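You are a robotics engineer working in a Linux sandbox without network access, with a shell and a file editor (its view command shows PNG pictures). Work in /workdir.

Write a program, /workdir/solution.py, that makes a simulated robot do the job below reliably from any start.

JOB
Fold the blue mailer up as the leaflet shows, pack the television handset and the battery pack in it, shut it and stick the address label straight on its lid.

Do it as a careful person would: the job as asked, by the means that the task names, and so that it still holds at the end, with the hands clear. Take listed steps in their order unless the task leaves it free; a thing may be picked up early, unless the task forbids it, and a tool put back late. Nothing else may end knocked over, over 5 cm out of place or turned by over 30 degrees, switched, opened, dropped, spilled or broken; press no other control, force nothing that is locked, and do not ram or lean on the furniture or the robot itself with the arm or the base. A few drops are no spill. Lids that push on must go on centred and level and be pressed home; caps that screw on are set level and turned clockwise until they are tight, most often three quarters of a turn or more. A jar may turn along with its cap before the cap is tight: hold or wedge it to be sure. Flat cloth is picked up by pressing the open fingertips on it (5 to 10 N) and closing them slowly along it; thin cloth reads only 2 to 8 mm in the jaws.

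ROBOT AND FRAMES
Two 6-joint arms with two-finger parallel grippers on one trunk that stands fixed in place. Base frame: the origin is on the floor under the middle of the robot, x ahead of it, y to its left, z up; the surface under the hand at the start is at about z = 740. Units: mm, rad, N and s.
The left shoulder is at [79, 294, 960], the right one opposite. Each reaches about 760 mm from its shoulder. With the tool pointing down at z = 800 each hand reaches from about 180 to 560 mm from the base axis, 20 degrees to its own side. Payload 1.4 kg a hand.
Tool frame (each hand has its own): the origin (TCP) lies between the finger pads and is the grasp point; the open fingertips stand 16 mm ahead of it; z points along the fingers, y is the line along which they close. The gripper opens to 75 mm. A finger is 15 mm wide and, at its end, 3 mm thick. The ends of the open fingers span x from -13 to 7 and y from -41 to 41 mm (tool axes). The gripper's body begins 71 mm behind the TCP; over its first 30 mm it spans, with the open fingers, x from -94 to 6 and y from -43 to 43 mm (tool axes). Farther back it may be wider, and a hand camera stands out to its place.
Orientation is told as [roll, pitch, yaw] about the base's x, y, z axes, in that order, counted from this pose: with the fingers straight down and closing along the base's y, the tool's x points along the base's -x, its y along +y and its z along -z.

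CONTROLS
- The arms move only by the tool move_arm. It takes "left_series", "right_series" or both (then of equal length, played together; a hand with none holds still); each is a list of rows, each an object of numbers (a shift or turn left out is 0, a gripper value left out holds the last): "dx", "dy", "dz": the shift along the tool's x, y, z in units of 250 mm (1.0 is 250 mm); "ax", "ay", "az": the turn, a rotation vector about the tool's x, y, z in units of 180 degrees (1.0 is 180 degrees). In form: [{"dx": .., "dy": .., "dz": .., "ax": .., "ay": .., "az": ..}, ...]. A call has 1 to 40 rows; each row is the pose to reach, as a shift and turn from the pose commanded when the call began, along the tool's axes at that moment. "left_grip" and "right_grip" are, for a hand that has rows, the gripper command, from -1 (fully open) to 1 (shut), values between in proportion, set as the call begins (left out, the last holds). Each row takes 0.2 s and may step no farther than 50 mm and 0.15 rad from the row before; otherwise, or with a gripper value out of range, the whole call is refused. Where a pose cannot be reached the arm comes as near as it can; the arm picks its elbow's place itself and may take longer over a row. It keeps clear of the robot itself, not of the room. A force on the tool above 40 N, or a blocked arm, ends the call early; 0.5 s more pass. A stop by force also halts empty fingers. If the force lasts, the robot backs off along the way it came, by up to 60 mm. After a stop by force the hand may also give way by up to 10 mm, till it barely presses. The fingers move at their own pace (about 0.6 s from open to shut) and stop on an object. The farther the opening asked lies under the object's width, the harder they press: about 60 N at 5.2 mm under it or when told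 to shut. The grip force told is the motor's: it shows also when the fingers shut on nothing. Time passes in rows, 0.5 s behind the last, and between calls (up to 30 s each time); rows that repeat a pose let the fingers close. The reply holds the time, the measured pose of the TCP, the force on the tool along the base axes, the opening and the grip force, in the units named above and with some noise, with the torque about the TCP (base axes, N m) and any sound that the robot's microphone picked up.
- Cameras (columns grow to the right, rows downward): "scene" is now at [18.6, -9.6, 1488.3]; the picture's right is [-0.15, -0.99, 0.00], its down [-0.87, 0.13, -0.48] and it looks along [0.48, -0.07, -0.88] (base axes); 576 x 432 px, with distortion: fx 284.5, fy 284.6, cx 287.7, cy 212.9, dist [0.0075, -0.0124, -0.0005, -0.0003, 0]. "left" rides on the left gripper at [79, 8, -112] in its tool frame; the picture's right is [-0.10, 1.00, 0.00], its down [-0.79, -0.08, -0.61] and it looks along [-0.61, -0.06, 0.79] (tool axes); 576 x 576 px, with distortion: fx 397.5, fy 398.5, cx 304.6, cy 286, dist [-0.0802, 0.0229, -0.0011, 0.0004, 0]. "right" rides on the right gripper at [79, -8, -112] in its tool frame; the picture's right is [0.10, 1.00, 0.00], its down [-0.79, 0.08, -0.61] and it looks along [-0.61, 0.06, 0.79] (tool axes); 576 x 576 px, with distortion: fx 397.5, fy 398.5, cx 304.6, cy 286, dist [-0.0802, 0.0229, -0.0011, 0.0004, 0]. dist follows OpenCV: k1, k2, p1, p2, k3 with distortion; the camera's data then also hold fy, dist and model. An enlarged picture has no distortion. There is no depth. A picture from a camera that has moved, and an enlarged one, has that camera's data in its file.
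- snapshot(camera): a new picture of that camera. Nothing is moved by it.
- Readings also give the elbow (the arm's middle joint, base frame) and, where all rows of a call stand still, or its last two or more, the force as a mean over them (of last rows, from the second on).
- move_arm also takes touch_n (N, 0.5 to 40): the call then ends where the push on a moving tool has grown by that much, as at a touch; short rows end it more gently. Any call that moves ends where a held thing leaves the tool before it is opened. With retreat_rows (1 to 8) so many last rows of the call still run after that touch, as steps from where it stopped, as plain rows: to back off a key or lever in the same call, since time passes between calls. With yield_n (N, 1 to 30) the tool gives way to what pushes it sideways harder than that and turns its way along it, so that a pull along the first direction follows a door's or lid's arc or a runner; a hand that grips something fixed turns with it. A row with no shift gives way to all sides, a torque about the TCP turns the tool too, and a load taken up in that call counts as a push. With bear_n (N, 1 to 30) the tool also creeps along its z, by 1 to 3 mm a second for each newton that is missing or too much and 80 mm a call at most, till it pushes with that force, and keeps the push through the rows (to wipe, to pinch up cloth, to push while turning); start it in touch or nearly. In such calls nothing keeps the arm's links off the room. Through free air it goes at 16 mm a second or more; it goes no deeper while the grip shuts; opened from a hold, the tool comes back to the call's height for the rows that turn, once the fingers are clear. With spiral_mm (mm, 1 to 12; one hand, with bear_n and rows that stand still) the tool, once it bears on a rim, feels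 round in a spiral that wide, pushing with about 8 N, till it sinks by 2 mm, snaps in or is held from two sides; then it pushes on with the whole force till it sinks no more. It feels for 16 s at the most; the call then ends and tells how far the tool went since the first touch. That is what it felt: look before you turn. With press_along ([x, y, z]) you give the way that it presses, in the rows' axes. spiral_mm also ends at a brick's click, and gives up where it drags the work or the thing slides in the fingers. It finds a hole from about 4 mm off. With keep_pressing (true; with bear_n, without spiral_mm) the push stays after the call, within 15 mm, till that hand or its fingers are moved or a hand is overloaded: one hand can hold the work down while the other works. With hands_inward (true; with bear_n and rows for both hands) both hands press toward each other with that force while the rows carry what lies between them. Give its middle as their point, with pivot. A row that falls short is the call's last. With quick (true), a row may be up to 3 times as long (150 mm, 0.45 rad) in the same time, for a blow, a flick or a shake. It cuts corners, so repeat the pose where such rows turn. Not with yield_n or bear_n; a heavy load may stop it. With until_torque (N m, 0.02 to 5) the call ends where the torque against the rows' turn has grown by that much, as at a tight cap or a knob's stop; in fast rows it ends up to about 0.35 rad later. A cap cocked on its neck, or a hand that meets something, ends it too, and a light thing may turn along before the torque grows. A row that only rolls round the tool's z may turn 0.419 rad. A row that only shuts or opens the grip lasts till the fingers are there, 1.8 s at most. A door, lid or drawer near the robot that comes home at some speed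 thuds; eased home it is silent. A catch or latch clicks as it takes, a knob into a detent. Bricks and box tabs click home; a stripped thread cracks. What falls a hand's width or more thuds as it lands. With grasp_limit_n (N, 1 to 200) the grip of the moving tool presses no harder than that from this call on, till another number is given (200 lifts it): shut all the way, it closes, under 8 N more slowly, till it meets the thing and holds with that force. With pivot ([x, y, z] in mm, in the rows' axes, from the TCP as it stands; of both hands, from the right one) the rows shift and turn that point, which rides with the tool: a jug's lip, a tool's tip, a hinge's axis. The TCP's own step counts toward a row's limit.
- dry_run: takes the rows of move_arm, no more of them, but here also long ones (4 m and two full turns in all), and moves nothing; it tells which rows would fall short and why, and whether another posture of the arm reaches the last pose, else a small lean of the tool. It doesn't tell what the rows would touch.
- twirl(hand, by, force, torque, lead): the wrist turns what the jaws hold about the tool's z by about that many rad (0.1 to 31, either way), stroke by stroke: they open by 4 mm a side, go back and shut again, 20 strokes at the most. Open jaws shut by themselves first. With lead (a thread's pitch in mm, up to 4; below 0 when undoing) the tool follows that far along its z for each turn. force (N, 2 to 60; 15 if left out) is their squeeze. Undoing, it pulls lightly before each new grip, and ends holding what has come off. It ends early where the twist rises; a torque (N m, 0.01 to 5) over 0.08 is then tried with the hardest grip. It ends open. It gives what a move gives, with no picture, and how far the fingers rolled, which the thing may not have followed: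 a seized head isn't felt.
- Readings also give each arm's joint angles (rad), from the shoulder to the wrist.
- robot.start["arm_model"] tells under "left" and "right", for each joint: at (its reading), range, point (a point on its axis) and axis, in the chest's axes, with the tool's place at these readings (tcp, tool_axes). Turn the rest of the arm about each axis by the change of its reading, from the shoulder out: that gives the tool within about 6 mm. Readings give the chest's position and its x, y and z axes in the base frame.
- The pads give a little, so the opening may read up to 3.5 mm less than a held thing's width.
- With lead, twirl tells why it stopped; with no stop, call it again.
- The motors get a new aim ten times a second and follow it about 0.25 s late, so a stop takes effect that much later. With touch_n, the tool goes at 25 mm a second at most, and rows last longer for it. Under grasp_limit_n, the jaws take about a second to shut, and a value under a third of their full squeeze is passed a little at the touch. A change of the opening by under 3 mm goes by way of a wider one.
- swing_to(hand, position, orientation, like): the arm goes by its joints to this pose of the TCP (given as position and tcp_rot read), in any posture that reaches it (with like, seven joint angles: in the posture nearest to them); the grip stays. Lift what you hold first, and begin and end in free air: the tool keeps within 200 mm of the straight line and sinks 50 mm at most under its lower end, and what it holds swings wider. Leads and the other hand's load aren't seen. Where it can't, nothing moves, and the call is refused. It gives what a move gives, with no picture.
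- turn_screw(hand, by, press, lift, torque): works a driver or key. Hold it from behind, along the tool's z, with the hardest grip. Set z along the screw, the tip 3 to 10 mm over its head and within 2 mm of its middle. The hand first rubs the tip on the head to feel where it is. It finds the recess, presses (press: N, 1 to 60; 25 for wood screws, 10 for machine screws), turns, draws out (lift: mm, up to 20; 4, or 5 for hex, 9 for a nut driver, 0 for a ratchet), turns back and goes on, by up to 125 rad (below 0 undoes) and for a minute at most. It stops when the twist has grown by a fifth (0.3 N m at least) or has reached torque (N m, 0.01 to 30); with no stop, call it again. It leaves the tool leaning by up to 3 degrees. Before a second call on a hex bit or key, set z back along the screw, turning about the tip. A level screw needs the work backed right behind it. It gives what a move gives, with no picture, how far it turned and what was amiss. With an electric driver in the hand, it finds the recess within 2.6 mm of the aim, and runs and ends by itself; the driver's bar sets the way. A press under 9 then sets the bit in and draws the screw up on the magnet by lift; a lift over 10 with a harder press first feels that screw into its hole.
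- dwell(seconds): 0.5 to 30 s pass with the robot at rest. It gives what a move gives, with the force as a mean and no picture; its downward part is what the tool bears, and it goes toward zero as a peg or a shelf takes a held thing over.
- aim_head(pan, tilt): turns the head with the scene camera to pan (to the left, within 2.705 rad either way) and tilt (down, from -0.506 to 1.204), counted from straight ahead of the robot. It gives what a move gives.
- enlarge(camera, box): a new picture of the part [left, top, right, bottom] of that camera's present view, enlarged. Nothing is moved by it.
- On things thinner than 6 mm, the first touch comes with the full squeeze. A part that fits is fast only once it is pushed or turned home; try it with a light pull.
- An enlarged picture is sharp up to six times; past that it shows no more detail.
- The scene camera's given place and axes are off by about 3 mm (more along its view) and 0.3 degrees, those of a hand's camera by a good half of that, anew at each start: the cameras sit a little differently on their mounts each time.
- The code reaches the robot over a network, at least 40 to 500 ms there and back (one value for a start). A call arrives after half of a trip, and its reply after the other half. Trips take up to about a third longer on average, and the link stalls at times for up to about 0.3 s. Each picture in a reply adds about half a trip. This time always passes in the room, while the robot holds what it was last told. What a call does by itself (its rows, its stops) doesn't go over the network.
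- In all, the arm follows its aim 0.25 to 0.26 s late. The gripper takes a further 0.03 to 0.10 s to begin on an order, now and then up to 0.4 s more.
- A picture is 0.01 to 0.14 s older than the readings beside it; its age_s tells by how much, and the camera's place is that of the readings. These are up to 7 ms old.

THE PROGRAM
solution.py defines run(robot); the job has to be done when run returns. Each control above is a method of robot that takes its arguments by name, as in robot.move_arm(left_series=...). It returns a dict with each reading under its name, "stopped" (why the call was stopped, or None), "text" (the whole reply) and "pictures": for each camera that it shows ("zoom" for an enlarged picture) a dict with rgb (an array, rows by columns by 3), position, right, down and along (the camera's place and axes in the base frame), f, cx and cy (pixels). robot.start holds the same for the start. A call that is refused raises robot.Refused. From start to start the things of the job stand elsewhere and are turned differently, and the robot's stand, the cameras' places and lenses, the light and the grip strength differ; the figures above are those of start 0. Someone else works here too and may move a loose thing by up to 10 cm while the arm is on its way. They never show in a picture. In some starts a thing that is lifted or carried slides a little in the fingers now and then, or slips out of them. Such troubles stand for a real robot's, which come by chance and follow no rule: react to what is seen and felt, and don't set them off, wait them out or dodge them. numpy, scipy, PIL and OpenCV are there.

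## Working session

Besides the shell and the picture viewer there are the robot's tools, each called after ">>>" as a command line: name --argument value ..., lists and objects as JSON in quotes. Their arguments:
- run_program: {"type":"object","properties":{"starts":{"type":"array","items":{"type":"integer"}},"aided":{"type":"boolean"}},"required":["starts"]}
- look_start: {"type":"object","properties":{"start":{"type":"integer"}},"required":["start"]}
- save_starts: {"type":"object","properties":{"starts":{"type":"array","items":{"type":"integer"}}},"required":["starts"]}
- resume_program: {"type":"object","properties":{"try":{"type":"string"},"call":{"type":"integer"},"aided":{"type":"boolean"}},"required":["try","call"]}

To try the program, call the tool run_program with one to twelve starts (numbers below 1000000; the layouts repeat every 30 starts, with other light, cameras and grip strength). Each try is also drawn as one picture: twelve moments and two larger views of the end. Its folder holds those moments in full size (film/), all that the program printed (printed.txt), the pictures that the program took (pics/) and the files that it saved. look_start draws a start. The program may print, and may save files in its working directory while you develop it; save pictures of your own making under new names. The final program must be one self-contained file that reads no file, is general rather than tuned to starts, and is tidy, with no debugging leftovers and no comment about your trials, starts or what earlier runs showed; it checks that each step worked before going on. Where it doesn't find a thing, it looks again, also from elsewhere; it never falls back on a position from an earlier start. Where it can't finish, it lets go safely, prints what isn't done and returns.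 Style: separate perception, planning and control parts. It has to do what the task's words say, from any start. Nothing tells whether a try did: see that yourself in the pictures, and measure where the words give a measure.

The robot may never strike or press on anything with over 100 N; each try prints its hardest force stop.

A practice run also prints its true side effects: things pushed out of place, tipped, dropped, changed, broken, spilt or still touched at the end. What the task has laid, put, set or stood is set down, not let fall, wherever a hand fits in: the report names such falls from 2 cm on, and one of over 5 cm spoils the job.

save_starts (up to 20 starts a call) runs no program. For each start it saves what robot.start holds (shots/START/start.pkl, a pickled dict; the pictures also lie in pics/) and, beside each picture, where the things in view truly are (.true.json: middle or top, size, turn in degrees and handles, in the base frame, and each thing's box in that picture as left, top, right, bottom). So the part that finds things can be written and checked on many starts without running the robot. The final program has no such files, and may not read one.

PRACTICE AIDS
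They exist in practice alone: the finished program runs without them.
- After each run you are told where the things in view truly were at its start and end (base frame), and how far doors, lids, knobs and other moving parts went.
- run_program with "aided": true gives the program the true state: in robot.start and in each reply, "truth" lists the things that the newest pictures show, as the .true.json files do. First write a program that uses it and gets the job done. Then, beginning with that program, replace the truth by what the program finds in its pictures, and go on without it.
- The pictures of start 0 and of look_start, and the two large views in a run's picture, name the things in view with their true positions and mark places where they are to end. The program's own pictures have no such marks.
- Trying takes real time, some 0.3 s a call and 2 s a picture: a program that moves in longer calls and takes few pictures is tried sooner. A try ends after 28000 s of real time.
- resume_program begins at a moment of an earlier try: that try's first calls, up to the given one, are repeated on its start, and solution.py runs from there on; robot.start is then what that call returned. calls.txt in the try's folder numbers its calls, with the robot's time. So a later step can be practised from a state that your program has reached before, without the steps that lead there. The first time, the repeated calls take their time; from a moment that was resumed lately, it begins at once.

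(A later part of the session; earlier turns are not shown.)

```bash
cd /workdir; cat src/a_geometry.py; cat src/c_planning.py
```

```text
"""Fold the blue mailer, pack the handset and the battery pack, shut it and label it.

Lengths are in mm, forces in N and angles in degrees unless a name says otherwise.
The mailer's frame has u along its long side (to the right when the lid points away
from the robot), v toward the lid and w up from the table.
"""
import re
from collections import namedtuple
from copy import copy
from dataclasses import dataclass, field, replace

import cv2
import numpy as np
from scipy import ndimage, sparse
from scipy.optimize import least_squares
from scipy.sparse.csgraph import dijkstra
from scipy.spatial.transform import Rotation


class Setback(Exception):
    """A step did not work; it may be tried again."""


class Slip(Setback):
    """What the fingers held has left them."""


# ======================================================================================
# Geometry: frames, the mailer's panels and the arms
# ======================================================================================

TABLE = 740.0
CARD = 2.2
LEFT, RIGHT = -1, 1
SIDES = (RIGHT, LEFT)
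HAND_NAME = {LEFT: "left", RIGHT: "right"}
U, V, UP = np.eye(3)
TOOL_DOWN = np.diag([-1.0, 1.0, -1.0])


def vec(*values):
    return np.array(values, float)


def unit(v):
    return v / np.linalg.norm(v, axis=-1, keepdims=True)


def rotation(rotvec):
    """Rotation matrix of a rotation vector in rad."""
    angle = np.sqrt(np.dot(rotvec, rotvec))
    if angle < 1e-12:
        return np.eye(3)
    x, y, z = np.asarray(rotvec) / angle
    cross = np.array([[0, -z, y], [z, 0, -x], [-y, x, 0]])
    return np.eye(3) + np.sin(angle) * cross + (1 - np.cos(angle)) * cross @ cross


def rotvec(matrix):
    return Rotation.from_matrix(matrix).as_rotvec()


def turn(axis, degrees):
    return rotation(np.radians(degrees) * axis)


def cos(degrees):
    return np.cos(np.radians(degrees))


def sin(degrees):
    return np.sin(np.radians(degrees))


def wrap(degrees, period=360.0):
    return (degrees + period / 2) % period - period / 2


@dataclass
class Place:
    """Where a thing lies on the table."""
    x: float
    y: float
    yaw: float

    @property
    def axes(self):
        return turn(UP, self.yaw)

    @property
    def origin(self):
        return vec(self.x, self.y, TABLE)

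    def world(self, points):
        return np.asarray(points, float) @ self.axes.T + self.origin

    def local(self, points):
        return (points - self.origin) @ self.axes

    def distance(self, other):
        return np.hypot(self.x - other.x, self.y - other.y)


Panel = namedtuple("Panel", "parent hinge axis outline")


def _panels():
    """The blank's panels, parents first, with their outlines as it lies flat."""
    panels = {}

    def add(name, parent, hinge, axis, outline):
        flat = np.array([(u, v, CARD / 2) for u, v in outline], float)
        if np.cross(flat, np.roll(flat, -1, 0))[:, 2].sum() < 0:
            flat = flat[::-1]
        panels[name] = Panel(parent, vec(*hinge, CARD / 2), axis, flat)

    def across(half):
        return half + [(-u, v) for u, v in half[::-1]]

    def along(side, half):
        return [(side * u, v) for u, v in half + [(u, -v) for u, v in half[::-1]]]

    add("base", None, (0, 0), U, across([(98.3, -54), (98.3, 54)]))
    add("front", "base", (0, -54), -U, across([(95, -54), (95, -114.5), (10.3, -114.5)]))
    add("back", "base", (0, 54), U, across([(95, 54), (95, 115.2)]))
    add("lid", "back", (0, 115.2), U, across([(87, 115.2), (87, 220)]))
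    corner = [(62 + 20 * cos(a), 253.3 + 20 * sin(a)) for a in (0, 30, 60, 90)]
    add("flap", "lid", (0, 220), U, across([(82, 220)] + corner))
    ear = [(95, 56.8), (141.5, 56.8), (144.2, 59.5), (144.2, 97), (119.5, 110.5), (95, 112.3)]
    wing = [(87, 117.3), (97, 119.5), (107, 124.5), (117, 133), (126, 143.5), (133, 153.5),
            (138.5, 163), (138.5, 194), (87, 211.5)]
    for s in SIDES:
        add(("front ear", s), "front", (95 * s, 0), -s * V, [(s * u, -v) for u, v in ear])
        add(("back ear", s), "back", (95 * s, 0), -s * V, [(s * u, v) for u, v in ear])
        add(("wing", s), "lid", (87 * s, 0), -s * V, [(s * u, v) for u, v in wing])
        add(("outer", s), "base", (98.3 * s, 0), -s * V, along(s, [(98.3, 55), (159.3, 55)]))
        add(("top", s), ("outer", s), (159.3 * s, 0), -s * V, along(s, [(159.3, 52), (166, 51.6)]))
        add(("inner", s), ("top", s), (166 * s, 0), -s * V, along(s, [(166, 51.6), (224.5, 48.3)]))
    return panels


PANELS = _panels()


def panel_frames(angles):
    """For each panel the rotation and shift that take its flat points to the folded ones."""
    frames = {"base": (np.eye(3), np.zeros(3))}
    for name, panel in PANELS.items():
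        if panel.parent is not None:
            axes, shift = frames[panel.parent]
            fold = turn(panel.axis, angles.get(name, 0.0))
            frames[name] = axes @ fold, shift + axes @ (panel.hinge - fold @ panel.hinge)
    return frames


def folded(angles, name, point):
    """Where a point (u, v, w) of the flat blank, on the given panel, is after folding."""
    axes, shift = panel_frames(angles)[name]
    return axes @ np.asarray(point, float) + shift


class Arm:
    """Kinematics of one arm's six moving joints (rad), from the robot's own model."""
    MOVING = [0, 1, 3, 4, 5, 6]

    def __init__(self, model, chest):
        self.home = np.array(model["at"])[self.MOVING]
        self.low, self.high = np.array(model["range"])[self.MOVING].T
        self.points = np.array(model["point"])[self.MOVING] + chest
        self.axes = unit(np.array(model["axis"])[self.MOVING])
        self.tcp = np.array(model["tcp"]) + chest
        self.tool = Rotation.from_matrix(np.array(model["tool_axes"]).T).as_matrix()

    def chain(self, q):
        """The TCP, the tool's axes, and a point on each joint's axis with that axis."""
        total, shift, points, axes = np.eye(3), np.zeros(3), [], []
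        for point, axis, angle in zip(self.points, self.axes, q - self.home):
            points.append(total @ point + shift)
            axes.append(total @ axis)
            step = rotation(axis * angle)
            shift = shift + total @ (point - step @ point)
            total = total @ step
        return total @ self.tcp + shift, total @ self.tool, np.array(points), np.array(axes)

    def pose(self, q):
        return self.chain(q)[:2]

    def jacobian(self, q, at):
        tcp, tool, points, axes = self.chain(q)
        return np.vstack([np.cross(axes, tcp + tool @ at - points).T, axes.T])

    def solve(self, tcp, tool, q):
        """The joint angles near q that reach a pose, and what is left of the error."""
        weights = vec(1, 1, 1, 200, 200, 200)
        for _ in range(40):
            now, now_tool, points, axes = self.chain(q)
            error = np.r_[tcp - now, rotvec(tool @ now_tool.T)] * weights
            if np.abs(error).max() < 0.03:
                break
            jacobian = np.vstack([np.cross(axes, now - points).T, axes.T]) * weights[:, None]
            step = np.linalg.solve(jacobian.T @ jacobian + 25 * np.eye(6), jacobian.T @ error)
            q = np.clip(q + step * min(1, 0.5 / np.abs(step).max()), self.low, self.high)
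        return q, np.abs(error).max()


# ======================================================================================
# Planning: where the fingers go to fold, pack and label
# ======================================================================================

TIP = vec(1, 0, 16)         # the end of the shut fingers in the tool's frame
OPEN = 75.0
CREASE_GIVES = 15.0         # the angle from which a fresh crease keeps some of its fold
CREASE_MOMENT = 1.1         # N mm for each mm of a crease, once it gives
FRONT_EDGE = vec(-26, -114.5)
FLAT_PLACE = Place(300, 70, -90)    # where the flat blank is clear of the trunk and the leaflet
WORK_PLACE = Place(415, 70, -90)    # where the mailer is folded once its lid is off the table
WING_PLACES = {RIGHT: Place(400, 50, -92), LEFT: Place(400, -30, -88)}   # where a hand can turn a wing
LID_PLACES = {RIGHT: Place(400, 70, -122), LEFT: Place(400, -50, -58)}   # where it can straddle the lid
SHUT_PLACE = Place(360, 10, -88)
WING_FOLD = 110.0           # how far a wing is turned before it is pressed flat
FLAP_FOLD = 116.0           # how far the tuck flap is creased
FLAT_GAP = 13.0             # the opening at which a wing is squeezed onto the lid
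TUCK_GAP = 56.0             # the opening at which the fingers straddle the flap's crease
WALL_STOP = 139.0           # how far a wall folds before its ears meet the card


@dataclass
class Way:
    """A pose of the tool, told by where its point `at` is, and the push it exerts there."""
    point: np.ndarray
    axes: np.ndarray
    force: np.ndarray = field(default_factory=lambda: np.zeros(3))
    at: np.ndarray = field(default_factory=TIP.copy)
    rows: int = 1

    @property
    def tcp(self):
        return self.point - self.axes @ self.at

    def moved(self, shift=0.0, force=(0, 0, 0), rows=1):
        return Way(self.point + shift, self.axes, vec(*force), self.at, rows)

    def toward(self, other, share):
        point = self.tcp + self.axes @ other.at
        return Way(point + (other.point - point) * share,
                   self.axes @ rotation(rotvec(self.axes.T @ other.axes) * share),
                   self.force + (other.force - self.force) * share, other.at)


def tool(camera, lean=0.0, toward=None):
    """Tool axes with the camera on the given side and the fingers leaning `toward`."""
    camera = unit(camera)
    axes = np.column_stack([camera, np.cross(-UP, camera), -UP])
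    return turn(unit(np.cross(-UP, camera if toward is None else toward)), lean) @ axes


def leading(axes, direction):
    """The point of the shut fingers' end that is foremost in a direction."""
    x, y, _ = direction @ axes
    return TIP + vec(7 * np.tanh(6 * x), 3 * np.tanh(6 * y), 0)


def crease_length(name):
    panel = PANELS[name]
    on_hinge = np.abs((panel.outline - panel.hinge) @ np.cross(panel.axis, UP)) < 0.5
    return np.ptp(panel.outline[on_hinge] @ panel.axis)


def lever_of(name, point):
    """How far a point (u, v) of a panel is from the panel's crease."""
    panel = PANELS[name]
    return abs((vec(*point, 0) - panel.hinge) @ np.cross(panel.axis, UP))


def rest_after(angle):
    """The angle to which a crease springs back after a brief fold."""
    return 0.55 * (angle - CREASE_GIVES)


def crease_moment(name, angle, rest):
    """What a crease pushes back with (N mm): a spring up to its farthest fold, then it gives."""
    farthest = CREASE_GIVES + max(rest / 0.55, rest)
    share = np.clip((angle - rest) / (farthest - rest), 0, 1)
    return crease_length(name) * share * CREASE_MOMENT


@dataclass
class Mailer:
    place: Place
    angles: dict

    def way(self, point, axes, force=(0, 0, 0), at=TIP, rows=1):
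        """A way given in the mailer's frame."""
        frame = self.place.axes
        return Way(self.place.world(point), frame @ axes, frame @ vec(*force), vec(*at), rows)

    def bent(self, changes):
        return Mailer(self.place, {**self.angles, **changes})

    def slope(self, name, edge):
        """How far a panel's free edge has risen from the table, as an angle."""
        rise = folded(self.angles, name, (*edge, 0))[2] / lever_of(name, edge)
        return np.degrees(np.arcsin(np.clip(rise, 0, 1)))

    def push(self, name, point, angle, axes, load=1.0, clear=0.0, at=None):
        """The fingers on the outside of a panel (`clear` mm off it), folding it to an angle."""
        frame, shift = panel_frames({**self.angles, name: angle})[name]
        flat = vec(*point, -clear)
        force = load * crease_moment(name, angle, self.angles[name]) / lever_of(name, point)
        normal = frame @ UP
        return self.way(frame @ flat + shift, axes, normal * force,
                        leading(axes, normal) if at is None else at)

    def push_edge(self, name, edge, angle, axes, thrust, overlap=0.0, gap=0.0, load=1.0):
        """A finger's back on a panel's free edge, thrusting it toward its crease as it rises.

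        The finger reaches `overlap` mm past the edge; once the panel leans away from the finger,
        it is the tip that pushes, on the panel's face.
        """
        frame = panel_frames({**self.angles, name: angle})[name][0]
        flat_inward = np.cross(PANELS[name].axis, UP)
        inward, normal = frame @ flat_inward, frame @ UP
        ahead = np.sign(flat_inward @ axes[:, 1])
        tip = leading(axes, flat_inward) + vec(0, ahead * gap / 2, 0)
        shaft = unit(vec(0, ahead * 0.19, -1))
        if normal @ axes @ shaft < 0:
            return self.push(name, edge + flat_inward[:2] * overlap, angle, axes, load, at=tip)
        way = self.push(name, edge, angle, axes, load, at=tip + shaft * overlap)
        thrust *= min(normal @ axes @ shaft * 2, 1)
        return way.moved(force=way.force + self.place.axes @ inward * thrust)


def heading(degrees):
    return vec(cos(degrees), sin(degrees), 0)


def between(first, last, step=14.0):
    """Even steps after the first value, up to the last."""
    return np.linspace(first, last, int(np.ceil(abs(last - first) / step)) + 1)[1:]


def prying(mailer, name, edge, slope, axes):
    """A finger that raises a panel by its edge; an inner wall bends at three creases."""
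    mailer, thrust = mailer.bent({name: 0.0}), np.interp(slope, (25, 54), (9.5, 3))
    if name[0] == "inner":
        outer = np.interp(slope, (20, 54), (0, 12))
        slope = (slope - outer) / 2
        mailer = mailer.bent({("outer", name[1]): outer, ("top", name[1]): slope})
    return mailer.push_edge(name, edge, slope, axes, thrust)


def holding(mailer, side):
    """A hand that holds the base down, leaning in over its own side wall."""
    u, lean = (38, 30) if mailer.angles["outer", side] > 60 else (45, 33)
    return mailer.way((u * side, 0, CARD), tool(side * U, lean, -side * U), -18 * UP)


def resisting(holder, way):
    """A holding hand that takes up its share of the other hand's push."""
    return holder.moved(force=holder.force - 0.55 * way.force * (1, 1, 0))


def on_wing(mailer, wall, lid=0.0, load=1.0):
    """The right fingers shut on the right wing, holding the back wall and the lid at two angles."""
    wing = np.interp(wall, (0, 70), (48, 20))
    frame, shift = panel_frames({"back": wall, "lid": lid, ("wing", RIGHT): wing})["wing", RIGHT]
    axes = frame @ turn(UP, 8) @ tool(-V, 90, -U)
    tip = frame @ vec(109, 176, CARD / 2) + shift
    moment = crease_moment("back", wall, mailer.angles["back"]) + 1
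    force = (moment + 0.7 * crease_moment("lid", -lid, -mailer.angles["lid"])) / 61
    line = folded({"back": wall}, "back", (tip[0], 54 + moment / force, CARD / 2))
    return mailer.way(line, axes, force * load * turn(U, wall) @ UP, TIP + (line - tip) @ axes)


def tipping(mailer, angle):
    """The right fingers on the lid, tipping the blank back about its back crease."""
    point = folded(mailer.angles, "lid", (35, 165, CARD))
    return mailer.way(V * 54 + turn(U, -angle) @ (point - V * 54), tool(U, 30, V))


def at_front_wall(angle):
    """The axes of the left hand at the front wall: it leans outward, and over as the wall folds."""
    share = np.interp(angle, (55, 110), (0, 1))
    return turn(U, 29 + 10 * share) @ turn(V, -22) @ tool(heading(184 - 18 * share))


def behind_front_wall(mailer, angle, load=1.0):
    """The left fingers behind the front wall as it folds."""
    thrust, overlap = load * np.interp(angle, (45, 70), (5, 0)), np.interp(angle, (40, 80), (15, 20))
    return mailer.push_edge("front", FRONT_EDGE, angle, at_front_wall(angle), thrust, overlap, load=load)


def behind_ear(mailer, side, angle, load=1.0, clear=0.0):
    """The fingers under the lid's wing, pushing a back ear forward; its wall gives a little."""
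    ear = ("back ear", side)
    wall = np.interp(angle - mailer.angles[ear], (0, 20), (mailer.angles["back"], 93))
    return mailer.bent({"back": wall}).push(ear, (side * 133, 76), angle, tool(-V, 58, -side * U), load, clear)


def on_ear(mailer, wall, side, angle):
    """The fingers shut on an ear from above, holding it at an angle and its wall near upright."""
    back, lean, upright = (1, 32, 88) if wall == "back" else (-1, 0, 85)
    stand = np.interp(angle, (20, 100), (mailer.angles[wall], upright))
    frame, shift = panel_frames({wall: stand, (wall + " ear", side): angle})[wall + " ear", side]
    camera, ahead = side * back * U, -back * V
    axes = turn(UP, -side * back * lean) @ np.column_stack([camera, np.cross(ahead, camera), ahead])
    return mailer.way(frame @ vec(side * (127 - 2 * back), back * 83, CARD / 2) + shift, frame @ axes)


def at_side_wall(side, forward=4.0, inward=4.0):
    return turn(V, inward * side) @ tool(-V, forward, V)


# Strokes that roll a side wall: the opening, and for each way the inner fingertip's u and w,
# the hand's lean and the push's u and w.
WEDGE = (0, ((196, 54, 18, -3, 0), (188, 40, 38, -2.5, 0), (175, 21, 43, -2.5, 0), (161, 12, 43, -3, 0)))
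LIFT = (0, ((150, 28, 40, -1.5, 1.5), (132, 44, 35, -2, 1), (103, 52, 28, -3, 0), (99, 73, 25, -2, 0)))
STRADDLE = (56, ((110, 105, 25, 0, 0), (96, 84, 25, 0, 0)))
TUCK = ((56, ((74, 74, 25, -1, -2), (50, 66, 25, -2, -2))), (50, ((52, 53, 10, -1, -3),)),
        (45, ((55, 40, 3, 0, -2),)), (34, ((66, 28, 0, 0, -2),)), (20, ((80, 25, 0, 0, -2),)))


def rolling(mailer, side, stroke):
    gap, ways = stroke
    return [mailer.way((side * u, 0, w), at_side_wall(side, np.interp(u, (111, 186), (13, 4)), lean),
                       (side * out, 0, up), TIP + vec(0, side * (gap / 2 + 1), 0), 3)
            for u, w, lean, out, up in ways]


def pinching(mailer, side, height, push, rows=5):
    """The fingers on both faces of a rolled side wall, pushing down."""
    return mailer.way((95 * side, -4, height), at_side_wall(side, 13, 0), -push * UP, rows=rows)


# How a thing is packed: its widths across the axes that may be gripped, the fingers' pitch, the
# camera's heading in the mailer's frame, the v at which it is lowered and laid down, and its roll.
PACKING = {HANDSET: ({0: HANDSET.width}, 0, 180, 8, 25, 8),
           BATTERY: ({90: BATTERY.length}, 12, 270, -27, -20, 0)}
WIDTHS = {HANDSET: {0: HANDSET.width}, BATTERY: {0: BATTERY.width, 90: BATTERY.length}}
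Grasp = namedtuple("Grasp", "camera pitch width")


def grasps(place, across, pitches):
    """Grasps of a lying thing, given its widths across some of its axes, least leaning first."""
    options = [Grasp((place.yaw + axis + half) % 360, pitch, width) for pitch in pitches
               for axis, width in across.items() for half in (0, 180)]
    return sorted(options, key=lambda g: 2 * g.pitch + 0.3 * abs(g.camera - 170) + g.width)


def on_thing(point, grasp, height=0.0):
    """The fingers astride a thing whose underside is at a point or some way above it."""
    side = heading(grasp.camera)
    axes = tool(side, grasp.pitch, -side)
    lowest = TIP + vec(7, 0, 0)
    return Way(point + 6 * side + (3 + height) * UP, axes, at=lowest)


def carrying(points, grasp, camera):
    """Ways through points, with the camera going round by the robot's side to a new heading."""
    lengths = np.cumsum(np.linalg.norm(np.diff(points, axis=0)[:, :2], axis=1)) + 1
    lengths = np.r_[0, lengths] / lengths[-1]
    shares = np.unique(np.r_[lengths, 0.35, 0.7])
    return [on_thing(vec(*(np.interp(share, lengths, axis) for axis in np.transpose(points))),
                     grasp._replace(camera=grasp.camera + (camera - grasp.camera) * share))
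            for share in shares]


def on_side_wall(mailer, side, height=40.0):
    """The fingers on both faces of a locked side wall, clear of the lid."""
    return mailer.way((95 * side, -8, height), at_side_wall(side, 32, 0))


def on_flap(mailer, angle, load=1.0):
    """The right fingers shut on the tuck flap from its side; the lid goes back as it folds."""
    rest = mailer.angles["lid"]
    lid = rest + load * np.interp(angle, (30, FLAP_FOLD), (0, 1)) * (27 - mailer.angles["back"] - rest)
    frame, shift = panel_frames({**mailer.angles, "lid": lid, "flap": angle})["flap"]
    return mailer.way(frame @ vec(54, 238, CARD / 2) + shift, frame @ at_lid_edge(RIGHT, 32))


def at_lid_edge(side, skew):
    """Tool axes, in the flat blank's frame, of fingers that come at the lid from one side."""
    return turn(UP, skew * side) @ tool(-V, 90, -side * U)


def on_raised_wing(mailer, side, angle):
    """The fingers shut on a wing of the raised lid."""
    frame, shift = panel_frames({**mailer.angles, ("wing", side): angle})["wing", side]
    return mailer.way(frame @ vec(112 * side, 176, CARD / 2) + shift, frame @ at_lid_edge(side, 6))


def astride_lid(mailer, side, ahead, height, gap, push=0.0):
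    """One finger behind the lid and the other over its inside, `ahead` mm past a wing's crease."""
    frame, shift = panel_frames(mailer.angles)["lid"]
    return mailer.way(frame @ vec((87 - ahead) * side, 165, height) + shift, frame @ at_lid_edge(side, 16),
                      -side * U * push, TIP + vec(0, side * gap / 2, 0), 2)


def on_lid(mailer, slope, point, load=1.0, clear=0.0):
    """The left fingers on the outside of the lid, which they bring over to a slope."""
    wall = np.interp(load * (slope - mailer.angles["back"] - mailer.angles["lid"]), (0, 20),
                     (mailer.angles["back"], 91))
    axes = tool(-V, np.interp(slope, (60, 150), (70, 45)), U)
    return mailer.bent({"back": wall}).push("lid", point, slope - wall, axes, load, clear)


def on_wall_top(mailer, side, v):
    """A finger laid across a side wall's top, where it holds the tray down clear of the lid."""
    axes = turn(UP, -20 * side) @ tool(-V, 68, -side * U)
    return mailer.way((98 * side, v, 63), axes, -16 * UP, TIP + vec(0, -4.4 * side, -7.5))


def astride_flap(mailer, slope, angle, lever, load=1.0, press=0.0):
    """The right hand's front fingertip on the tuck flap and its other fingertip on the lid."""
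    angles = {"back": 90, "lid": slope - 90, "flap": angle}
    frames = panel_frames(angles)
    front, corner = folded(angles, "flap", (22, 220 + lever, 0)), folded(angles, "lid", (22, 220, 0))
    along = -frames["lid"][0] @ V
    foot = corner + along * ((front - corner) @ along)
    back = foot + along * np.sqrt(TUCK_GAP ** 2 - np.sum((front - foot) ** 2))
    across = unit(front - back)
    force = frames["lid"][0] @ UP * press
    if load:
        force += frames["flap"][0] @ UP * load * crease_moment("flap", angle, mailer.angles["flap"]) / lever
    return mailer.way((front + back) / 2, np.column_stack([U, across, np.cross(U, across)]), force)


def route(start, goal, hindrance, low, cell):
    """Places through which the flat blank slides to a goal over the least hindrance."""
    radius, yaws = int(310 / cell), goal.yaw + np.arange(0, 360, 10.0)
    padded = np.pad(hindrance.astype(np.float32), radius)
    x, y = (low[i] + cell * np.arange(hindrance.shape[i]) for i in range(2))
    rows, columns = (x > 245) & (x < 485), (y > -205) & (y < 155)
    toll = 1 + np.array([cv2.matchTemplate(padded, cv2.dilate(
        blank_mask(yaw, cell, radius), np.ones((3, 3))).astype(np.float32), cv2.TM_CCORR
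    )[rows][:, columns] for yaw in yaws]).clip(0)
    nodes = np.stack(np.meshgrid(yaws, x[rows], y[columns], indexing="ij"), -1).reshape(-1, 3)
    index = np.arange(toll.size).reshape(toll.shape)
    graph = sparse.csr_matrix((toll.size, toll.size))
    for step in list(np.ndindex(3, 3, 3))[:13]:
        step = np.array(step) - 1
        a, b = (grid[:, 1:-1, 1:-1].ravel() for grid in (index, np.roll(index, step, (0, 1, 2))))
        cost = np.linalg.norm(step * (2.5, 1, 1)) * (toll.ravel()[a] + toll.ravel()[b])
        graph += sparse.csr_matrix((cost, (a, b)), graph.shape)
    inner = index[:, 1:-1, 1:-1].ravel()
    first, last = (inner[(np.abs(wrap(nodes[inner, 0] - p.yaw))
                          + np.abs(nodes[inner, 1:] - (p.x, p.y)).sum(1)).argmin()]
                   for p in (start, goal))
    toward, path = dijkstra(graph, False, last, True)[1], [first]
    while path[-1] != last:
        path.append(toward[path[-1]])
    places = [start] + [Place(*nodes[i, [1, 2, 0]]) for i in path[2:-1:2]] + [goal]
    turns = np.unwrap([place.yaw for place in places], period=360)
    return [replace(place, yaw=yaw) for place, yaw in zip(places, turns)]


def dragging(side, spot):
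    """The axes of a hand that presses on a spot: it leans away from the other and from afar."""
    far = np.interp(spot[0], (270, 450), (-0.3, 1))
    return tool(-side * V, 16 + 8 * max(far, 0), unit(side * V + far * U))


def drag_points(path):
    """Two points of the blank that stay side by side and within reach along a path."""
    middle = Place(max(p.x for p in path), path[0].y, (path[0].yaw + path[-1].yaw) / 2)
    nearer = np.clip(middle.x - 420, 0, 35)
    inside = cv2.erode(blank_mask(0, 1.0, 300), np.ones((27, 27)))
    points = {}
    for side in SIDES:
        trials = [middle.axes.T @ vec(-nearer, -y * side, CARD) for y in range(135, 60, -5)]
        points[side] = next((p for p in trials if inside[int(p[0]) + 300, int(p[1]) + 300]),
                            trials[-1])
    return points


def viewing(point, target):
    """A way at a point from which the hand's camera has the target in view."""
    away = (point - target) * (1, 1, 0) - vec(90, 0, 0)
    pitch = np.degrees(np.arctan2(np.linalg.norm(away), point[2] - target[2] + 128))
    return Way(point, tool(away, np.clip(pitch - 38, 0, 25), -unit(away)))


def first_stations(place):
    """Pairs of poses from which both hands see the blank, wherever it lies."""
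    return [{side: viewing(vec(x, -y * side, TABLE + height), place.world(V * 60))
             for side in SIDES} for x, y, height in ((390, 230, 130), (300, 130, 120), (250, 240, 190))]


def working_stations():
    """Pairs of poses like those of the folding, from which the hands see the blank."""
    mailer = Mailer(replace(WORK_PLACE, x=WORK_PLACE.x - 50), {})

    def poses(side):
        out = side * U
        return [mailer.way((150 * side, 0, 110), tool(out - 0.2 * V, 10, -out)),
                mailer.way((130 * side, -20, 120), tool(-0.8 * out - 0.6 * V, 35)),
                mailer.way((100 * side, -60, 110), tool(-V, 40, -out)),
                mailer.way((110 * side, -90, 120), tool(0.5 * out - V, 20, V - 0.5 * out))]
    return [dict(zip(SIDES, pair)) for pair in zip(*map(poses, SIDES))]


def watching(mailer, side):
    """A pose beside the mailer from which the hand's camera sees all of it."""
    return mailer.way((230 * side, -40, 130), tool(-V, 50, -side * U))
```

```bash
cd /workdir; cat src/d_control.py src/e_job.py; cat dev/dev.py dev/aided.py
```

```text
# ======================================================================================
# Control: the two hands
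# ======================================================================================

STIFFNESS = vec(80, 80, 80, 10, 10, 10) * 1000      # of the joints, N mm / rad
FRICTION = vec(350, 1050, 950, 70, 70, 70)          # of the joints, N mm
MOST_BEND = vec(142, 0.43)                          # mm, rad: beyond it an arm counts as blocked
MOST_ROWS = 40

TRUNK = vec(153, 851)                               # front and top of the trunk's plate
HULL = np.array([(87, 0, -122, 32), (0, 0, 0, 26), (0, 0, -40, 45), (-44, 0, -110, 50),
                 (-44, 0, -166, 50)] + [(x, y, -80, 29) for x in (-81, -5) for y in (-50, 50)])

Row = namedtuple("Row", "tcp axes goal drift way")


def apart(a, b):
    """Distance and angle (rad) between two poses."""
    return np.linalg.norm(a.tcp - b.tcp), np.linalg.norm(rotvec(a.axes.T @ b.axes))


def blend(a, b, share):
    """A row part of the way from one row to the next."""
    twist = rotvec(a.axes.T @ b.axes)
    return b._replace(tcp=a.tcp + (b.tcp - a.tcp) * share, axes=a.axes @ rotation(twist * share))


def trunk_gap(tcp, axes):
    """The room between the trunk and balls that enclose the hand."""
    out = (tcp + HULL[:, :3] @ axes.T)[:, ::2] - TRUNK
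    return (np.linalg.norm(out.clip(0), axis=1) + out.max(1).clip(None, 0) - HULL[:, 3]).min()


class Hand:
    """One arm: what it reads, how far off that reading is, and what it was last told."""

    def __init__(self, side, start):
        self.side, self.name = side, HAND_NAME[side]
        self.arm = Arm(start["arm_model"][self.name], vec(*start["chest position"]))
        self.offset = np.zeros(6)
        self.sag = np.zeros(6)
        self.astray = False
        self.read(start)
        self.resync()

    def read(self, reply):
        self.read_tcp = vec(*reply[self.name + "_position"])
        self.read_axes = (Rotation.from_euler("xyz", reply[self.name + "_tcp_rot"]).as_matrix()
                          @ TOOL_DOWN)
        joints = vec(*reply[self.name + "_joint angles"])[Arm.MOVING]
        self.joints = self.arm.solve(self.read_tcp, self.read_axes, joints)[0]
        self.force = vec(*reply[self.name + "_wrist_force"])
        self.gap = reply[self.name + "_finger_gap"]

    def pose(self):
        return self.arm.pose(self.joints + self.offset)

    def point(self, at=TIP):
        tcp, axes = self.pose()
        return tcp + axes @ at

    @property
    def way(self):
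        return self.told.way

    def push(self):
        """The force that the fingers exert, judged by how far the joints are deflected."""
        command = self.arm.solve(self.told.tcp, self.told.axes, self.joints)[0]
        torque = STIFFNESS * (command - self.joints - self.sag) - FRICTION * self.told.drift
        levers = self.arm.jacobian(self.joints + self.offset, self.way.at)[:3].T
        return np.linalg.lstsq(levers / FRICTION[:, None], torque / FRICTION, rcond=None)[0]

    def slack(self, way):
        """How many degrees the joints are from their limits at a way; below zero out of reach."""
        joints, start = self.arm.home, Way(*self.arm.pose(self.arm.home), at=np.zeros(3))
        for share in (0.3, 0.6, 1):
            stage = start.toward(way, share)
            joints, error = self.arm.solve(stage.tcp, stage.axes, joints)
        joints = joints - self.offset
        room = np.degrees(np.minimum(joints - self.arm.low, self.arm.high - joints).min())
        return min(room - error, trunk_gap(way.tcp, way.axes))

    def resync(self):
        """After a stop the arm's aim is where it stands."""
        way = Way(self.point(), self.pose()[1])
        self.told = Row(self.read_tcp, self.read_axes, self.joints, np.zeros(6), way)

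    def fall_short(self, rows, short):
        """A call ended between two rows: the arm's aim is known only roughly."""
        share = np.clip(1 - short / max(apart(*rows)[0], 0.1), 0, 1)
        self.told, self.astray = blend(*rows, share), True

    def recalibrate(self, offset):
        self.offset = offset
        tcp, axes = self.arm.pose(self.told.goal + offset)
        self.told = self.told._replace(way=Way(tcp + axes @ TIP, axes))

    def learn_sag(self):
        self.sag = np.clip(self.sag + 0.6 * (self.told.goal - self.joints), -0.03, 0.03)

    def plan(self, ways):
        """Commands that make the soft joints follow the ways and push as they say."""
        goal, drift, rows = self.told.goal, self.told.drift, []
        low, high = self.arm.low + 0.02, self.arm.high - 0.02
        for way in ways:
            true, error = self.arm.solve(way.tcp, way.axes, goal + self.offset)
            if error > 6:
                raise Setback(f"the {self.name} hand does not reach {way.point.round()}")
            drift = np.clip(drift + (true - self.offset - goal) / 0.004, -1, 1)
            goal = true - self.offset
            jacobian = self.arm.jacobian(true, way.at)
            bend = jacobian[:3].T @ way.force / STIFFNESS
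            strain = np.linalg.norm((jacobian @ bend).reshape(2, 3), axis=1) / MOST_BEND
            command = goal + self.sag + bend / max(*strain, 1) + FRICTION * drift / STIFFNESS
            rows.append(Row(*self.arm.pose(np.clip(command, low, high)), goal, drift, way))
        return rows

    def series(self, rows):
        tcp, axes = self.told.tcp, self.told.axes
        steps = [np.r_[axes.T @ (row.tcp - tcp) / 250, rotvec(axes.T @ row.axes) / np.pi]
                 for row in rows]
        return [dict(zip(("dx", "dy", "dz", "ax", "ay", "az"), step.tolist())) for step in steps]


class Body:
    """Moves both hands along ways given in the base frame."""

    def __init__(self, robot):
        self.robot = robot
        self.hands = {side: Hand(side, robot.start) for side in SIDES}
        self.clicks = 0

    def call(self, name, **arguments):
        reply = getattr(self.robot, name)(**arguments)
        if "left_position" in reply:
            for hand in self.hands.values():
                hand.read(reply)
        self.clicks += "".join(re.findall(r"heard:.*", reply["text"])).count("click")
        trace(self, name, reply)  # DEV
        return reply

    def wait(self, seconds):
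        self.call("dwell", seconds=seconds)

    def go(self, ways, gaps=None, step=30.0, free=False, **options):
        """Play the ways of one or both hands together; `free` says that they end in free air."""
        gaps = gaps or {}
        ways = {**{side: [self.hands[side].way] for side in gaps}, **ways}
        rows = self._rows(self._interpolated(ways, step))
        check_rows(self, rows)  # DEV
        grips = {HAND_NAME[side] + "_grip": 1 - 2 * gap / OPEN for side, gap in gaps.items()}
        most = MOST_ROWS
        most = DEV.pop("chunk", most)  # DEV
        for first in range(0, len(next(iter(rows.values()))), most):
            part = {side: rows[side][first:first + most] for side in rows}
            series = {HAND_NAME[s] + "_series": self.hands[s].series(part[s]) for s in part}
            before = {side: self.hands[side].told for side in part}
            for side in part:
                self.hands[side].told = part[side][-1]
            reply = self.call("move_arm", **series, **grips, **options)
            if reply["stopped"]:
                for hand in self.hands.values():
                    hand.resync()
                raise (Slip if "left the tool" in reply["stopped"] else Setback)(reply["stopped"])
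            short = re.search(r"out of reach.*?\(row (\d+):.*?short by ([\d.]+) mm", reply["text"])
            if short:
                index = int(short[1]) - 1
                for side in part:
                    self.hands[side].fall_short(([before[side]] + part[side])[index:index + 2],
                                                float(short[2]))
                if first + index < len(rows[side]) - 3:
                    raise Setback("a hand could not follow its way")
        if free:
            for side in rows:
                self.settle(self.hands[side])

    def insist(self, ways, gaps=None, **options):
        """Go on to the ends of the ways even if card that lay between the fingers gives way."""
        for _ in range(4):
            try:
                return self.go(ways, gaps, **options)
            except Slip:
                ways = {side: track[-1:] for side, track in ways.items()}

    def settle(self, hand):
        """In free air: restore the arm's aim if a row fell short, else learn how it sags."""
        if hand.astray:
            angles = Rotation.from_matrix(hand.told.axes @ TOOL_DOWN).as_euler("xyz")
            try:
                self.call("swing_to", hand=hand.name, position=hand.told.tcp.tolist(),
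                          orientation=angles.tolist(), like=np.insert(hand.joints, 2, 0).tolist())
            except self.robot.Refused as refusal:
                raise Setback(f"the {hand.name} hand does not reach its place") from refusal
            hand.astray = False
        else:
            hand.learn_sag()

    def _interpolated(self, ways, step):
        legs = max(map(len, ways.values()))
        tracks = {side: [self.hands[side].way] + track + track[-1:] * (legs - len(track))
                  for side, track in ways.items()}
        fine = {side: [] for side in ways}
        for leg in range(legs):
            pairs = {side: track[leg:leg + 2] for side, track in tracks.items()}
            count = 1
            for a, b in pairs.values():
                shift, angle = apart(a, b)
                count = max(count, b.rows if b is not a else 1, shift / step, angle / 0.12,
                            np.linalg.norm(a.force - b.force) / 5)
            count = int(np.ceil(count))
            for side, (a, b) in pairs.items():
                fine[side] += [a.toward(b, (i + 1) / count) for i in range(count)]
        return fine

    def _rows(self, ways):
        plans = {side: self.hands[side].plan(track) for side, track in ways.items()}
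        rows = {side: [self.hands[side].told] for side in plans}
        for targets in zip(*plans.values()):
            strides = [apart(rows[side][-1], row) for side, row in zip(plans, targets)]
            count = int(np.ceil(max(max(shift / 48, angle / 0.145, 1) for shift, angle in strides)))
            for side, row in zip(plans, targets):
                last = rows[side][-1]
                rows[side] += [blend(last, row, (i + 1) / count) for i in range(count)]
        return {side: track[1:] + track[-1:] for side, track in rows.items()}


class Eyes:
    """Takes pictures, with the cameras' poses corrected."""

    def __init__(self, body):
        self.body = body
        pictures = body.robot.start["pictures"]
        self.calibration = Calibration(body.hands, pictures)
        self.overview = Picture(pictures["scene"])

    def scene(self, points=None):
        """The head's view, enlarged to the given points."""
        if points is None:
            data = self.body.call("snapshot", camera="scene")["pictures"]["scene"]
            self.overview = Picture(data)
        else:
            pixels, size = self.overview.project(points), self.overview.size
            low = np.clip(pixels.min(0) - 10, 0, size - 40)
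            high = np.clip(pixels.max(0) + 10, low + 40, size)
            box = np.r_[low, high].round().astype(int).tolist()
            data = self.body.call("enlarge", camera="scene", box=box)["pictures"]["zoom"]
        return self.calibration.picture(Calibration.SCENE, data)

    def hand(self, side):
        name = HAND_NAME[side]
        return self.calibration.picture(side, self.body.call("snapshot", camera=name)["pictures"][name])


# ======================================================================================
# The job
# ======================================================================================

class Job:
    def __init__(self, robot):
        self.body = Body(robot)
        self.hands = self.body.hands
        self.go = self.body.go
        self.eyes = Eyes(self.body)
        self.mailer = None

    # ---- moves that all steps share ----

    @staticmethod
    def parking(side):
        return Way(vec(250, -330 * side, 985), TOOL_DOWN)

    def park(self, sides=SIDES, gaps=None):
        self.go({side: [self.parking(side)] for side in sides}, gaps, step=45, free=True)

    def withdraw(self):
        """Take both hands to where their cameras see the whole mailer."""
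        self.go({side: [watching(self.mailer, side)] for side in SIDES}, step=45, free=True)

    def overhead(self, side, way, height=110.0):
        """A way above another one, drawn in toward the shoulder to stay within reach."""
        rise = max(TABLE + height - way.point[2], 0)
        inward = unit((self.parking(side).point - way.point) * (1, 1, 0))
        return way.moved(UP * rise + inward * max(rise - 60, 0) * 0.6)

    def reach(self, ways, gaps=None):
        """Bring hands from above to ways that lie in free air."""
        tracks = {side: [self.overhead(side, way), self.overhead(side, way, 75), way]
                  for side, way in ways.items()}
        self.go(tracks, gaps, step=45, free=True)

    def bear(self, ways, force=None):
        """Set the fingers down softly from just above their ways and press."""
        self.go({side: [way.moved(UP * 3, rows=2), way.moved(force=-UP * 2, rows=4),
                        way.moved(force=-UP * 4, rows=2), way.moved(force=-UP * force) if force else way]
                 for side, way in ways.items()})

    def lift_off(self, sides, height=50.0):
        """Take the load off the fingers where they stand, and raise them."""
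        tracks = {}
        for side in sides:
            way = self.hands[side].way
            way = replace(way, point=self.hands[side].point(way.at))
            tracks[side] = [way.moved(force=UP * way.force[2] / 2), way.moved(UP * 4, rows=2),
                            way.moved(UP * height)]
        self.go(tracks)

    def crease(self, side):
        """Hold a fold, easing the push as the crease gives."""
        way = self.hands[side].way
        self.go({side: [way.moved(force=0.84 * way.force, rows=30)]})
        self.body.wait(6)

    def pry(self, side, name, edge, axes, holder, top):
        """Raise a flat panel by friction on its edge, and keep the finger behind it."""
        inward = self.mailer.place.axes @ np.cross(PANELS[name].axis, UP)
        ways = [replace(prying(self.mailer, name, edge, slope, axes), rows=2)
                for slope in (0, 0, *between(0, top, 6))]
        outside = ways[0].moved(-9 * inward - UP)
        holder = holder.moved(force=-20 * UP)
        self.reach({side: outside.moved(UP * 14), -side: holder.moved(UP * 14)},
                   dict.fromkeys(SIDES, 0))
        self.bear({-side: holder})
        for _ in range(4):
            self.bear({side: outside}, 4)
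            self.go({side: [ways[0].moved(force=ways[0].force - 4 * UP, rows=9)],
                     -side: [resisting(holder, ways[0])]})
            DEV["chunk"] = DEV.get("pry chunk", 40)  # DEV
            self.go({side: ways, -side: [resisting(holder, way) for way in ways]})
            if self.hands[side].push() @ inward > 1.0:
                return
            self.go({side: [ways[-1].moved(-20 * inward), outside.moved(20 * UP)], -side: [holder]})
        raise Setback("an edge of the card keeps slipping off the finger")

    # ---- finding the blank and calibrating the hands ----

    def find_blank(self):
        """The flat blank's place and the picture that shows it."""
        coarse = match_blank(self.eyes.scene())
        if coarse is None:
            raise Setback("the flat blank is not in view")
        picture = self.eyes.scene(coarse.world(RIM_POINTS))
        place = fit_blank(picture, coarse)
        if place is None:
            raise Setback("the blank's outline does not fit")
        self.mailer = Mailer(place, dict.fromkeys(PANELS, 0.0))
        DEV["place"] = place  # DEV
        return picture

    def calibrate(self, stations):
        pictures, place = [], self.mailer.place
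        for ways in stations:
            self.go({side: [way] for side, way in ways.items()}, step=45, free=True)
            pictures += [(side, self.eyes.hand(side)) for side in ways]
        self.park()
        pictures.append((Calibration.SCENE, self.eyes.scene(place.world(RIM_POINTS))))
        after = fit_blank(pictures[-1][1], place)
        if after is None or after.distance(place) > 3 or abs(after.yaw - place.yaw) > 1:
            raise Setback("the blank was moved during the calibration")
        calibration = self.eyes.calibration
        counts = calibration.learn(after, pictures)
        self.mailer.place = Place(*calibration.places[-1])
        if min(counts[side] for side in SIDES) < 2:
            raise Setback("a hand's camera did not see enough of the blank")


# ---- development helpers (never part of the final file) ----
import os, pickle, time
np.set_printoptions(precision=1, suppress=True, linewidth=200)
TRUTHNAME = {'front': 'front wall', 'back': 'back wall', 'lid': 'lid', 'flap': 'tuck flap'}
SHORT = {'front': 'F', 'back': 'B', 'lid': 'L', 'flap': 'T'}
for s_, w_ in ((1, 'right'), (-1, 'left')):
    for k_, t_, a_ in (('front ear', 'front ear', 'fe'), ('back ear', 'back ear', 'be'), ('wing', 'lid wing', 'w'), ('outer', 'outer wall', 'o'), ('top', 'wall top', 't'), ('inner', 'inner wall', 'i')):
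        TRUTHNAME[k_, s_] = w_ + ' ' + t_; SHORT[k_, s_] = w_[0].upper() + a_
DEV = {'n': 0, 'truth': {}, 'file': None, 'place': None, 'tag': '', 'echo': False}
def log(*a):
    line = ' '.join(str(x) for x in a)
    if DEV['echo']: print(line); return
    if DEV['file'] is None: DEV['file'] = open('log.txt', 'w')
    DEV['file'].write(line + '\n'); DEV['file'].flush()
def take_truth(reply):
    for t in reply.get('truth') or []: DEV['truth'][t['name']] = dict(t, n=DEV['n'])
def true_angles():
    return {k: DEV['truth'].get('blue mailer ' + n, {'now': 0.0})['now'] for k, n in TRUTHNAME.items()}
def true_place(name='blue mailer'):
    t = DEV['truth'][name]; return Place(t['centre'][0], t['centre'][1], t['yaw'])
def angle_text(A): return ' '.join(f'{SHORT[k]}={a:.0f}' + '?' * (DEV['truth'].get('blue mailer ' + TRUTHNAME[k], {}).get('n', 0) < DEV['n'] - DEV.get('age', 0)) for k, a in A.items() if abs(a) > 1.5)
def truth_text():
    if 'blue mailer' not in DEV['truth']: return ''
    p = true_place(); return f"box({p.x:.0f},{p.y:.0f},{p.yaw:.0f},t{DEV['truth']['blue mailer'].get('tilt')}) " + angle_text(true_angles())
def trace(body, name, reply):
    import sys
    DEV['n'] += 1; take_truth(reply)
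    f = sys._getframe(2); names = []
    while f and len(names) < 2:
        if f.f_code.co_name not in ('go', 'call', 'wait', '<lambda>', '<listcomp>', '<dictcomp>', 'move'): names.append(f.f_code.co_name)
        f = f.f_back
    o = f"[{DEV['n']}] {'<'.join(names)}"
    if 'left_position' in reply:
        P = DEV['place'] or Place(0, 0, 0); o += f" t={reply['t']:.0f}"
        for h in body.hands.values():
            if np.linalg.norm(h.read_tcp - getattr(h, 'logged', 0)) > 1.5 or abs(h.gap - getattr(h, 'lgap', 0)) > 1.5:
                o += f" |{h.name[0]}{P.local(h.point()).round().astype(int)} P{(h.push() @ P.axes).round(1)} g{h.gap:.0f}"+(f" plan{P.local(h.way.point+h.way.axes@(TIP-h.way.at)).round().astype(int)}{(h.way.force@P.axes).round().astype(int)}" if DEV.get('plan') else ''); h.logged = h.read_tcp; h.lgap = h.gap
        for line in reply['text'].split('\n'):
            if line and not line.startswith(('t:', 'left_', 'right_', 'chest', 'head', 'left joints', 'right joints', 'stops so far')): o += '\n      > ' + line[:200]
    quiet = DEV.get('quiet') and any(q in names[0] for q in DEV['quiet']) and '>' not in o
    if reply.get('truth') and not quiet:
        now = truth_text().split(); o += ' ' + ' '.join(x for x in now if x not in DEV.get('last', ()) and x[-1] != '?'); DEV['last'] = [x.rstrip('?') for x in now]
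    if type(body.robot).__name__ == 'Sim': o += '   ' + body.robot.contacts()
    if not quiet: log(o.rstrip())
def guarded(f):
    def run(robot):
        import traceback
        t0 = time.time(); take_truth(robot.start)
        try: f(robot)
        except Exception as e: log(traceback.format_exc()); print('EXC', repr(e)[:150])
        log('real time', round(time.time() - t0))
    return run
def enc(x, memo):
    t = type(x)
    if t.__name__ in ('Thing',): return ('@thing', x.name)
    if isinstance(x, tuple) and hasattr(x, '_fields'): return ('@nt', t.__name__, [enc(v, memo) for v in x])
    if t in (list, tuple): return t(enc(v, memo) for v in x)
    if t is dict: return ('@dict', [(enc(k, memo), enc(v, memo)) for k, v in x.items()])
    if globals().get(t.__name__) is t and hasattr(x, '__dict__'):
        if id(x) in memo: return ('@ref', id(x))
        memo[id(x)] = 1
        return ('@obj', t.__name__, id(x), {k: enc(v, memo) for k, v in vars(x).items() if k not in ('robot', 'go') and not (t.__name__ == 'Picture' and k in ('rgb', 'blue', 'green', 'light'))})
    return x
def dec(x, memo):
    if type(x) is tuple and x and isinstance(x[0], str):
        if x[0] == '@thing': return [t for t in (HANDSET, BATTERY, LABEL, FEEDER) if t.name == x[1]][0]
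        if x[0] == '@nt': return globals()[x[1]](*[dec(v, memo) for v in x[2]])
        if x[0] == '@dict': return {dec(k, memo): dec(v, memo) for k, v in x[1]}
        if x[0] == '@ref': return memo[x[1]]
        if x[0] == '@obj':
            o = memo[x[2]] = object.__new__(globals()[x[1]]); o.__dict__.update({k: dec(v, memo) for k, v in x[3].items()}); return o
    if type(x) in (list, tuple): return type(x)(dec(v, memo) for v in x)
    return x
def checkpoint(job, name):
    if type(job.body.robot).__name__ == 'Sim': return
    job.body.wait(0.5)
    pickle.dump((enc(job, {}), DEV['n'], DEV['truth']), open(f'ck_{name}.pkl', 'wb')); log(f"=== checkpoint {name} at call {DEV['n']}"); print('ck', name, DEV['n'])
def restore(robot, run, name):
    import glob
    x, DEV['n'], DEV['truth'] = pickle.load(open(glob.glob(f'/workdir/runs/{run}*/ck_{name}.pkl')[0], 'rb'))
    job = dec(x, {}); job.body.robot = robot; job.body.clicks = 0; job.go = job.body.go; DEV['place'] = job.mailer.place; take_truth(robot.start)
    for h in job.hands.values():
        before = h.read_tcp; h.read(robot.start); log('restored', h.name, h.read_tcp - before)
    return job
BALLS=np.array([[93, 1, -121, 8], [89, 0, -35, 6], [-20, -16, -60, 17], [24, -106, -93, -6], [-44, -3, -216, 43], [-152, -44, -94, -6], [-114, 85, -103, -10], [-148, -5, -29, -31], [-118, -8, -197, 25], [-118, 0, -165, 32], [-80, -30, -28, 2], [18, 6, -155, 19], [-56, -27, -180, 14], [-173, -79, -72, -14], [-96, 16, -75, 8], [-32, 5, -176, 31], [-54, -4, -30, 10], [-88, -47, -76, 4]],float); BLINK=[5, 5, 5, 5, 5, 5, 5, 5, 4, 4, 5, 2, 4, 2, 5, 5, 5, 5]
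def link_frames(arm,q):
    total,shift,out=np.eye(3),np.zeros(3),[]
    for point,axis,angle in zip(arm.points,arm.axes,q-arm.home):
        step=rotation(axis*angle); shift=shift+total@(point-step@point); total=total@step
        M=np.eye(4); M[:3,:3]=total; M[:3,3]=shift; out.append(M)
    return np.array(out)
def balls(arm,q,cache={}):
    key=arm.points[0,1]>0
    if key not in cache:
        T=np.eye(4); T[:3,3],T[:3,:3]=arm.pose(np.zeros(6)); cache[key]=np.linalg.inv(link_frames(arm,np.zeros(6)))@T
    M=(link_frames(arm,q)@cache[key])[BLINK]; return np.einsum('kij,kj->ki',M[:,:3,:3],BALLS[:,:3])+M[:,:3,3]
def arms_gap(a,b):
    D=np.linalg.norm(a[:,None]-b[None],axis=2)-BALLS[:,3][:,None]-BALLS[:,3][None]; i,j=np.unravel_index(D.argmin(),D.shape)
    return D.min(),f'{BLINK[i]}{BALLS[i,:3].astype(int).tolist()}>{BLINK[j]}{BALLS[j,:3].astype(int).tolist()}'.replace(' ','')
def check_rows(body,rows):
    worst={}; q={s:h.arm.solve(h.told.tcp,h.told.axes,h.told.goal)[0] for s,h in body.hands.items()}
    for i in range(0,len(next(iter(rows.values())))):
        for s in rows:
            r=rows[s][i]; h=body.hands[s]; q[s]=h.arm.solve(r.tcp,r.axes,q[s])[0]
            for k,x in((h.name+' trunk',trunk_gap(r.tcp,r.axes)+8),(h.name+' joint',np.degrees(np.minimum(q[s]-h.arm.low,h.arm.high-q[s]).min())*4)):
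                if x<worst.get(k,(8,))[0]: worst[k]=(round(x),i)
        x,w=arms_gap(*(balls(body.hands[s].arm,q[s]) for s in(LEFT,RIGHT)))
        if x<worst.get('arms',(8,))[0]: worst['arms']=(round(x),i,w)
    if worst: log('   NEAR',worst)
def aided_look(self, camera='scene'):
    if type(self.body.robot).__name__ == 'Sim':
        self.body.call('snapshot', camera=camera); self.mailer = Mailer(true_place(), true_angles()); DEV['place'] = self.mailer.place
    else: shot(self)
Job.look = aided_look
def shot(j,tag='',cams=()):
    p=j.mailer.place; n0=DEV['n']; j.eyes.scene(p.world([(u,v,w) for u in(-140,140) for v in(60,200) for w in(40,170)])); j.eyes.scene(p.world([(u,v,w) for u in(-240,240) for v in(-120,230) for w in(0,150)]))
    for s in cams: j.eyes.hand(s)
    t=true_place(); b=j.bias; j.mailer=Mailer(Place(t.x+b[0],t.y+b[1],t.yaw+b[2]),true_angles()); DEV['place']=j.mailer.place; DEV['age']=DEV['n']-n0; log('##',tag,truth_text()); DEV['age']=0
def watch(j,tag,ck=True):
    j.go({s:[watching(j.mailer,s)] for s in SIDES},step=45,free=True); shot(j,tag,SIDES)
    DEV.setdefault('data',[]).append((tag,DEV['n'],deepcopy(DEV['truth']))); pickle.dump(DEV['data'],open('data.pkl','wb'))
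    if ck: checkpoint(j,tag)
    return j.mailer.angles
from copy import deepcopy
def aided_locate(self, thing, near=None):
    if type(self.body.robot).__name__ == 'Sim': self.body.call('snapshot', camera='left'); return true_place(thing.name)
    self.eyes.hand(LEFT) if near else self.eyes.scene()
    t=true_place(thing.name); b=self.bias; return Place(t.x+b[0],t.y+b[1],t.yaw+b[2])
Job.locate = aided_locate
```

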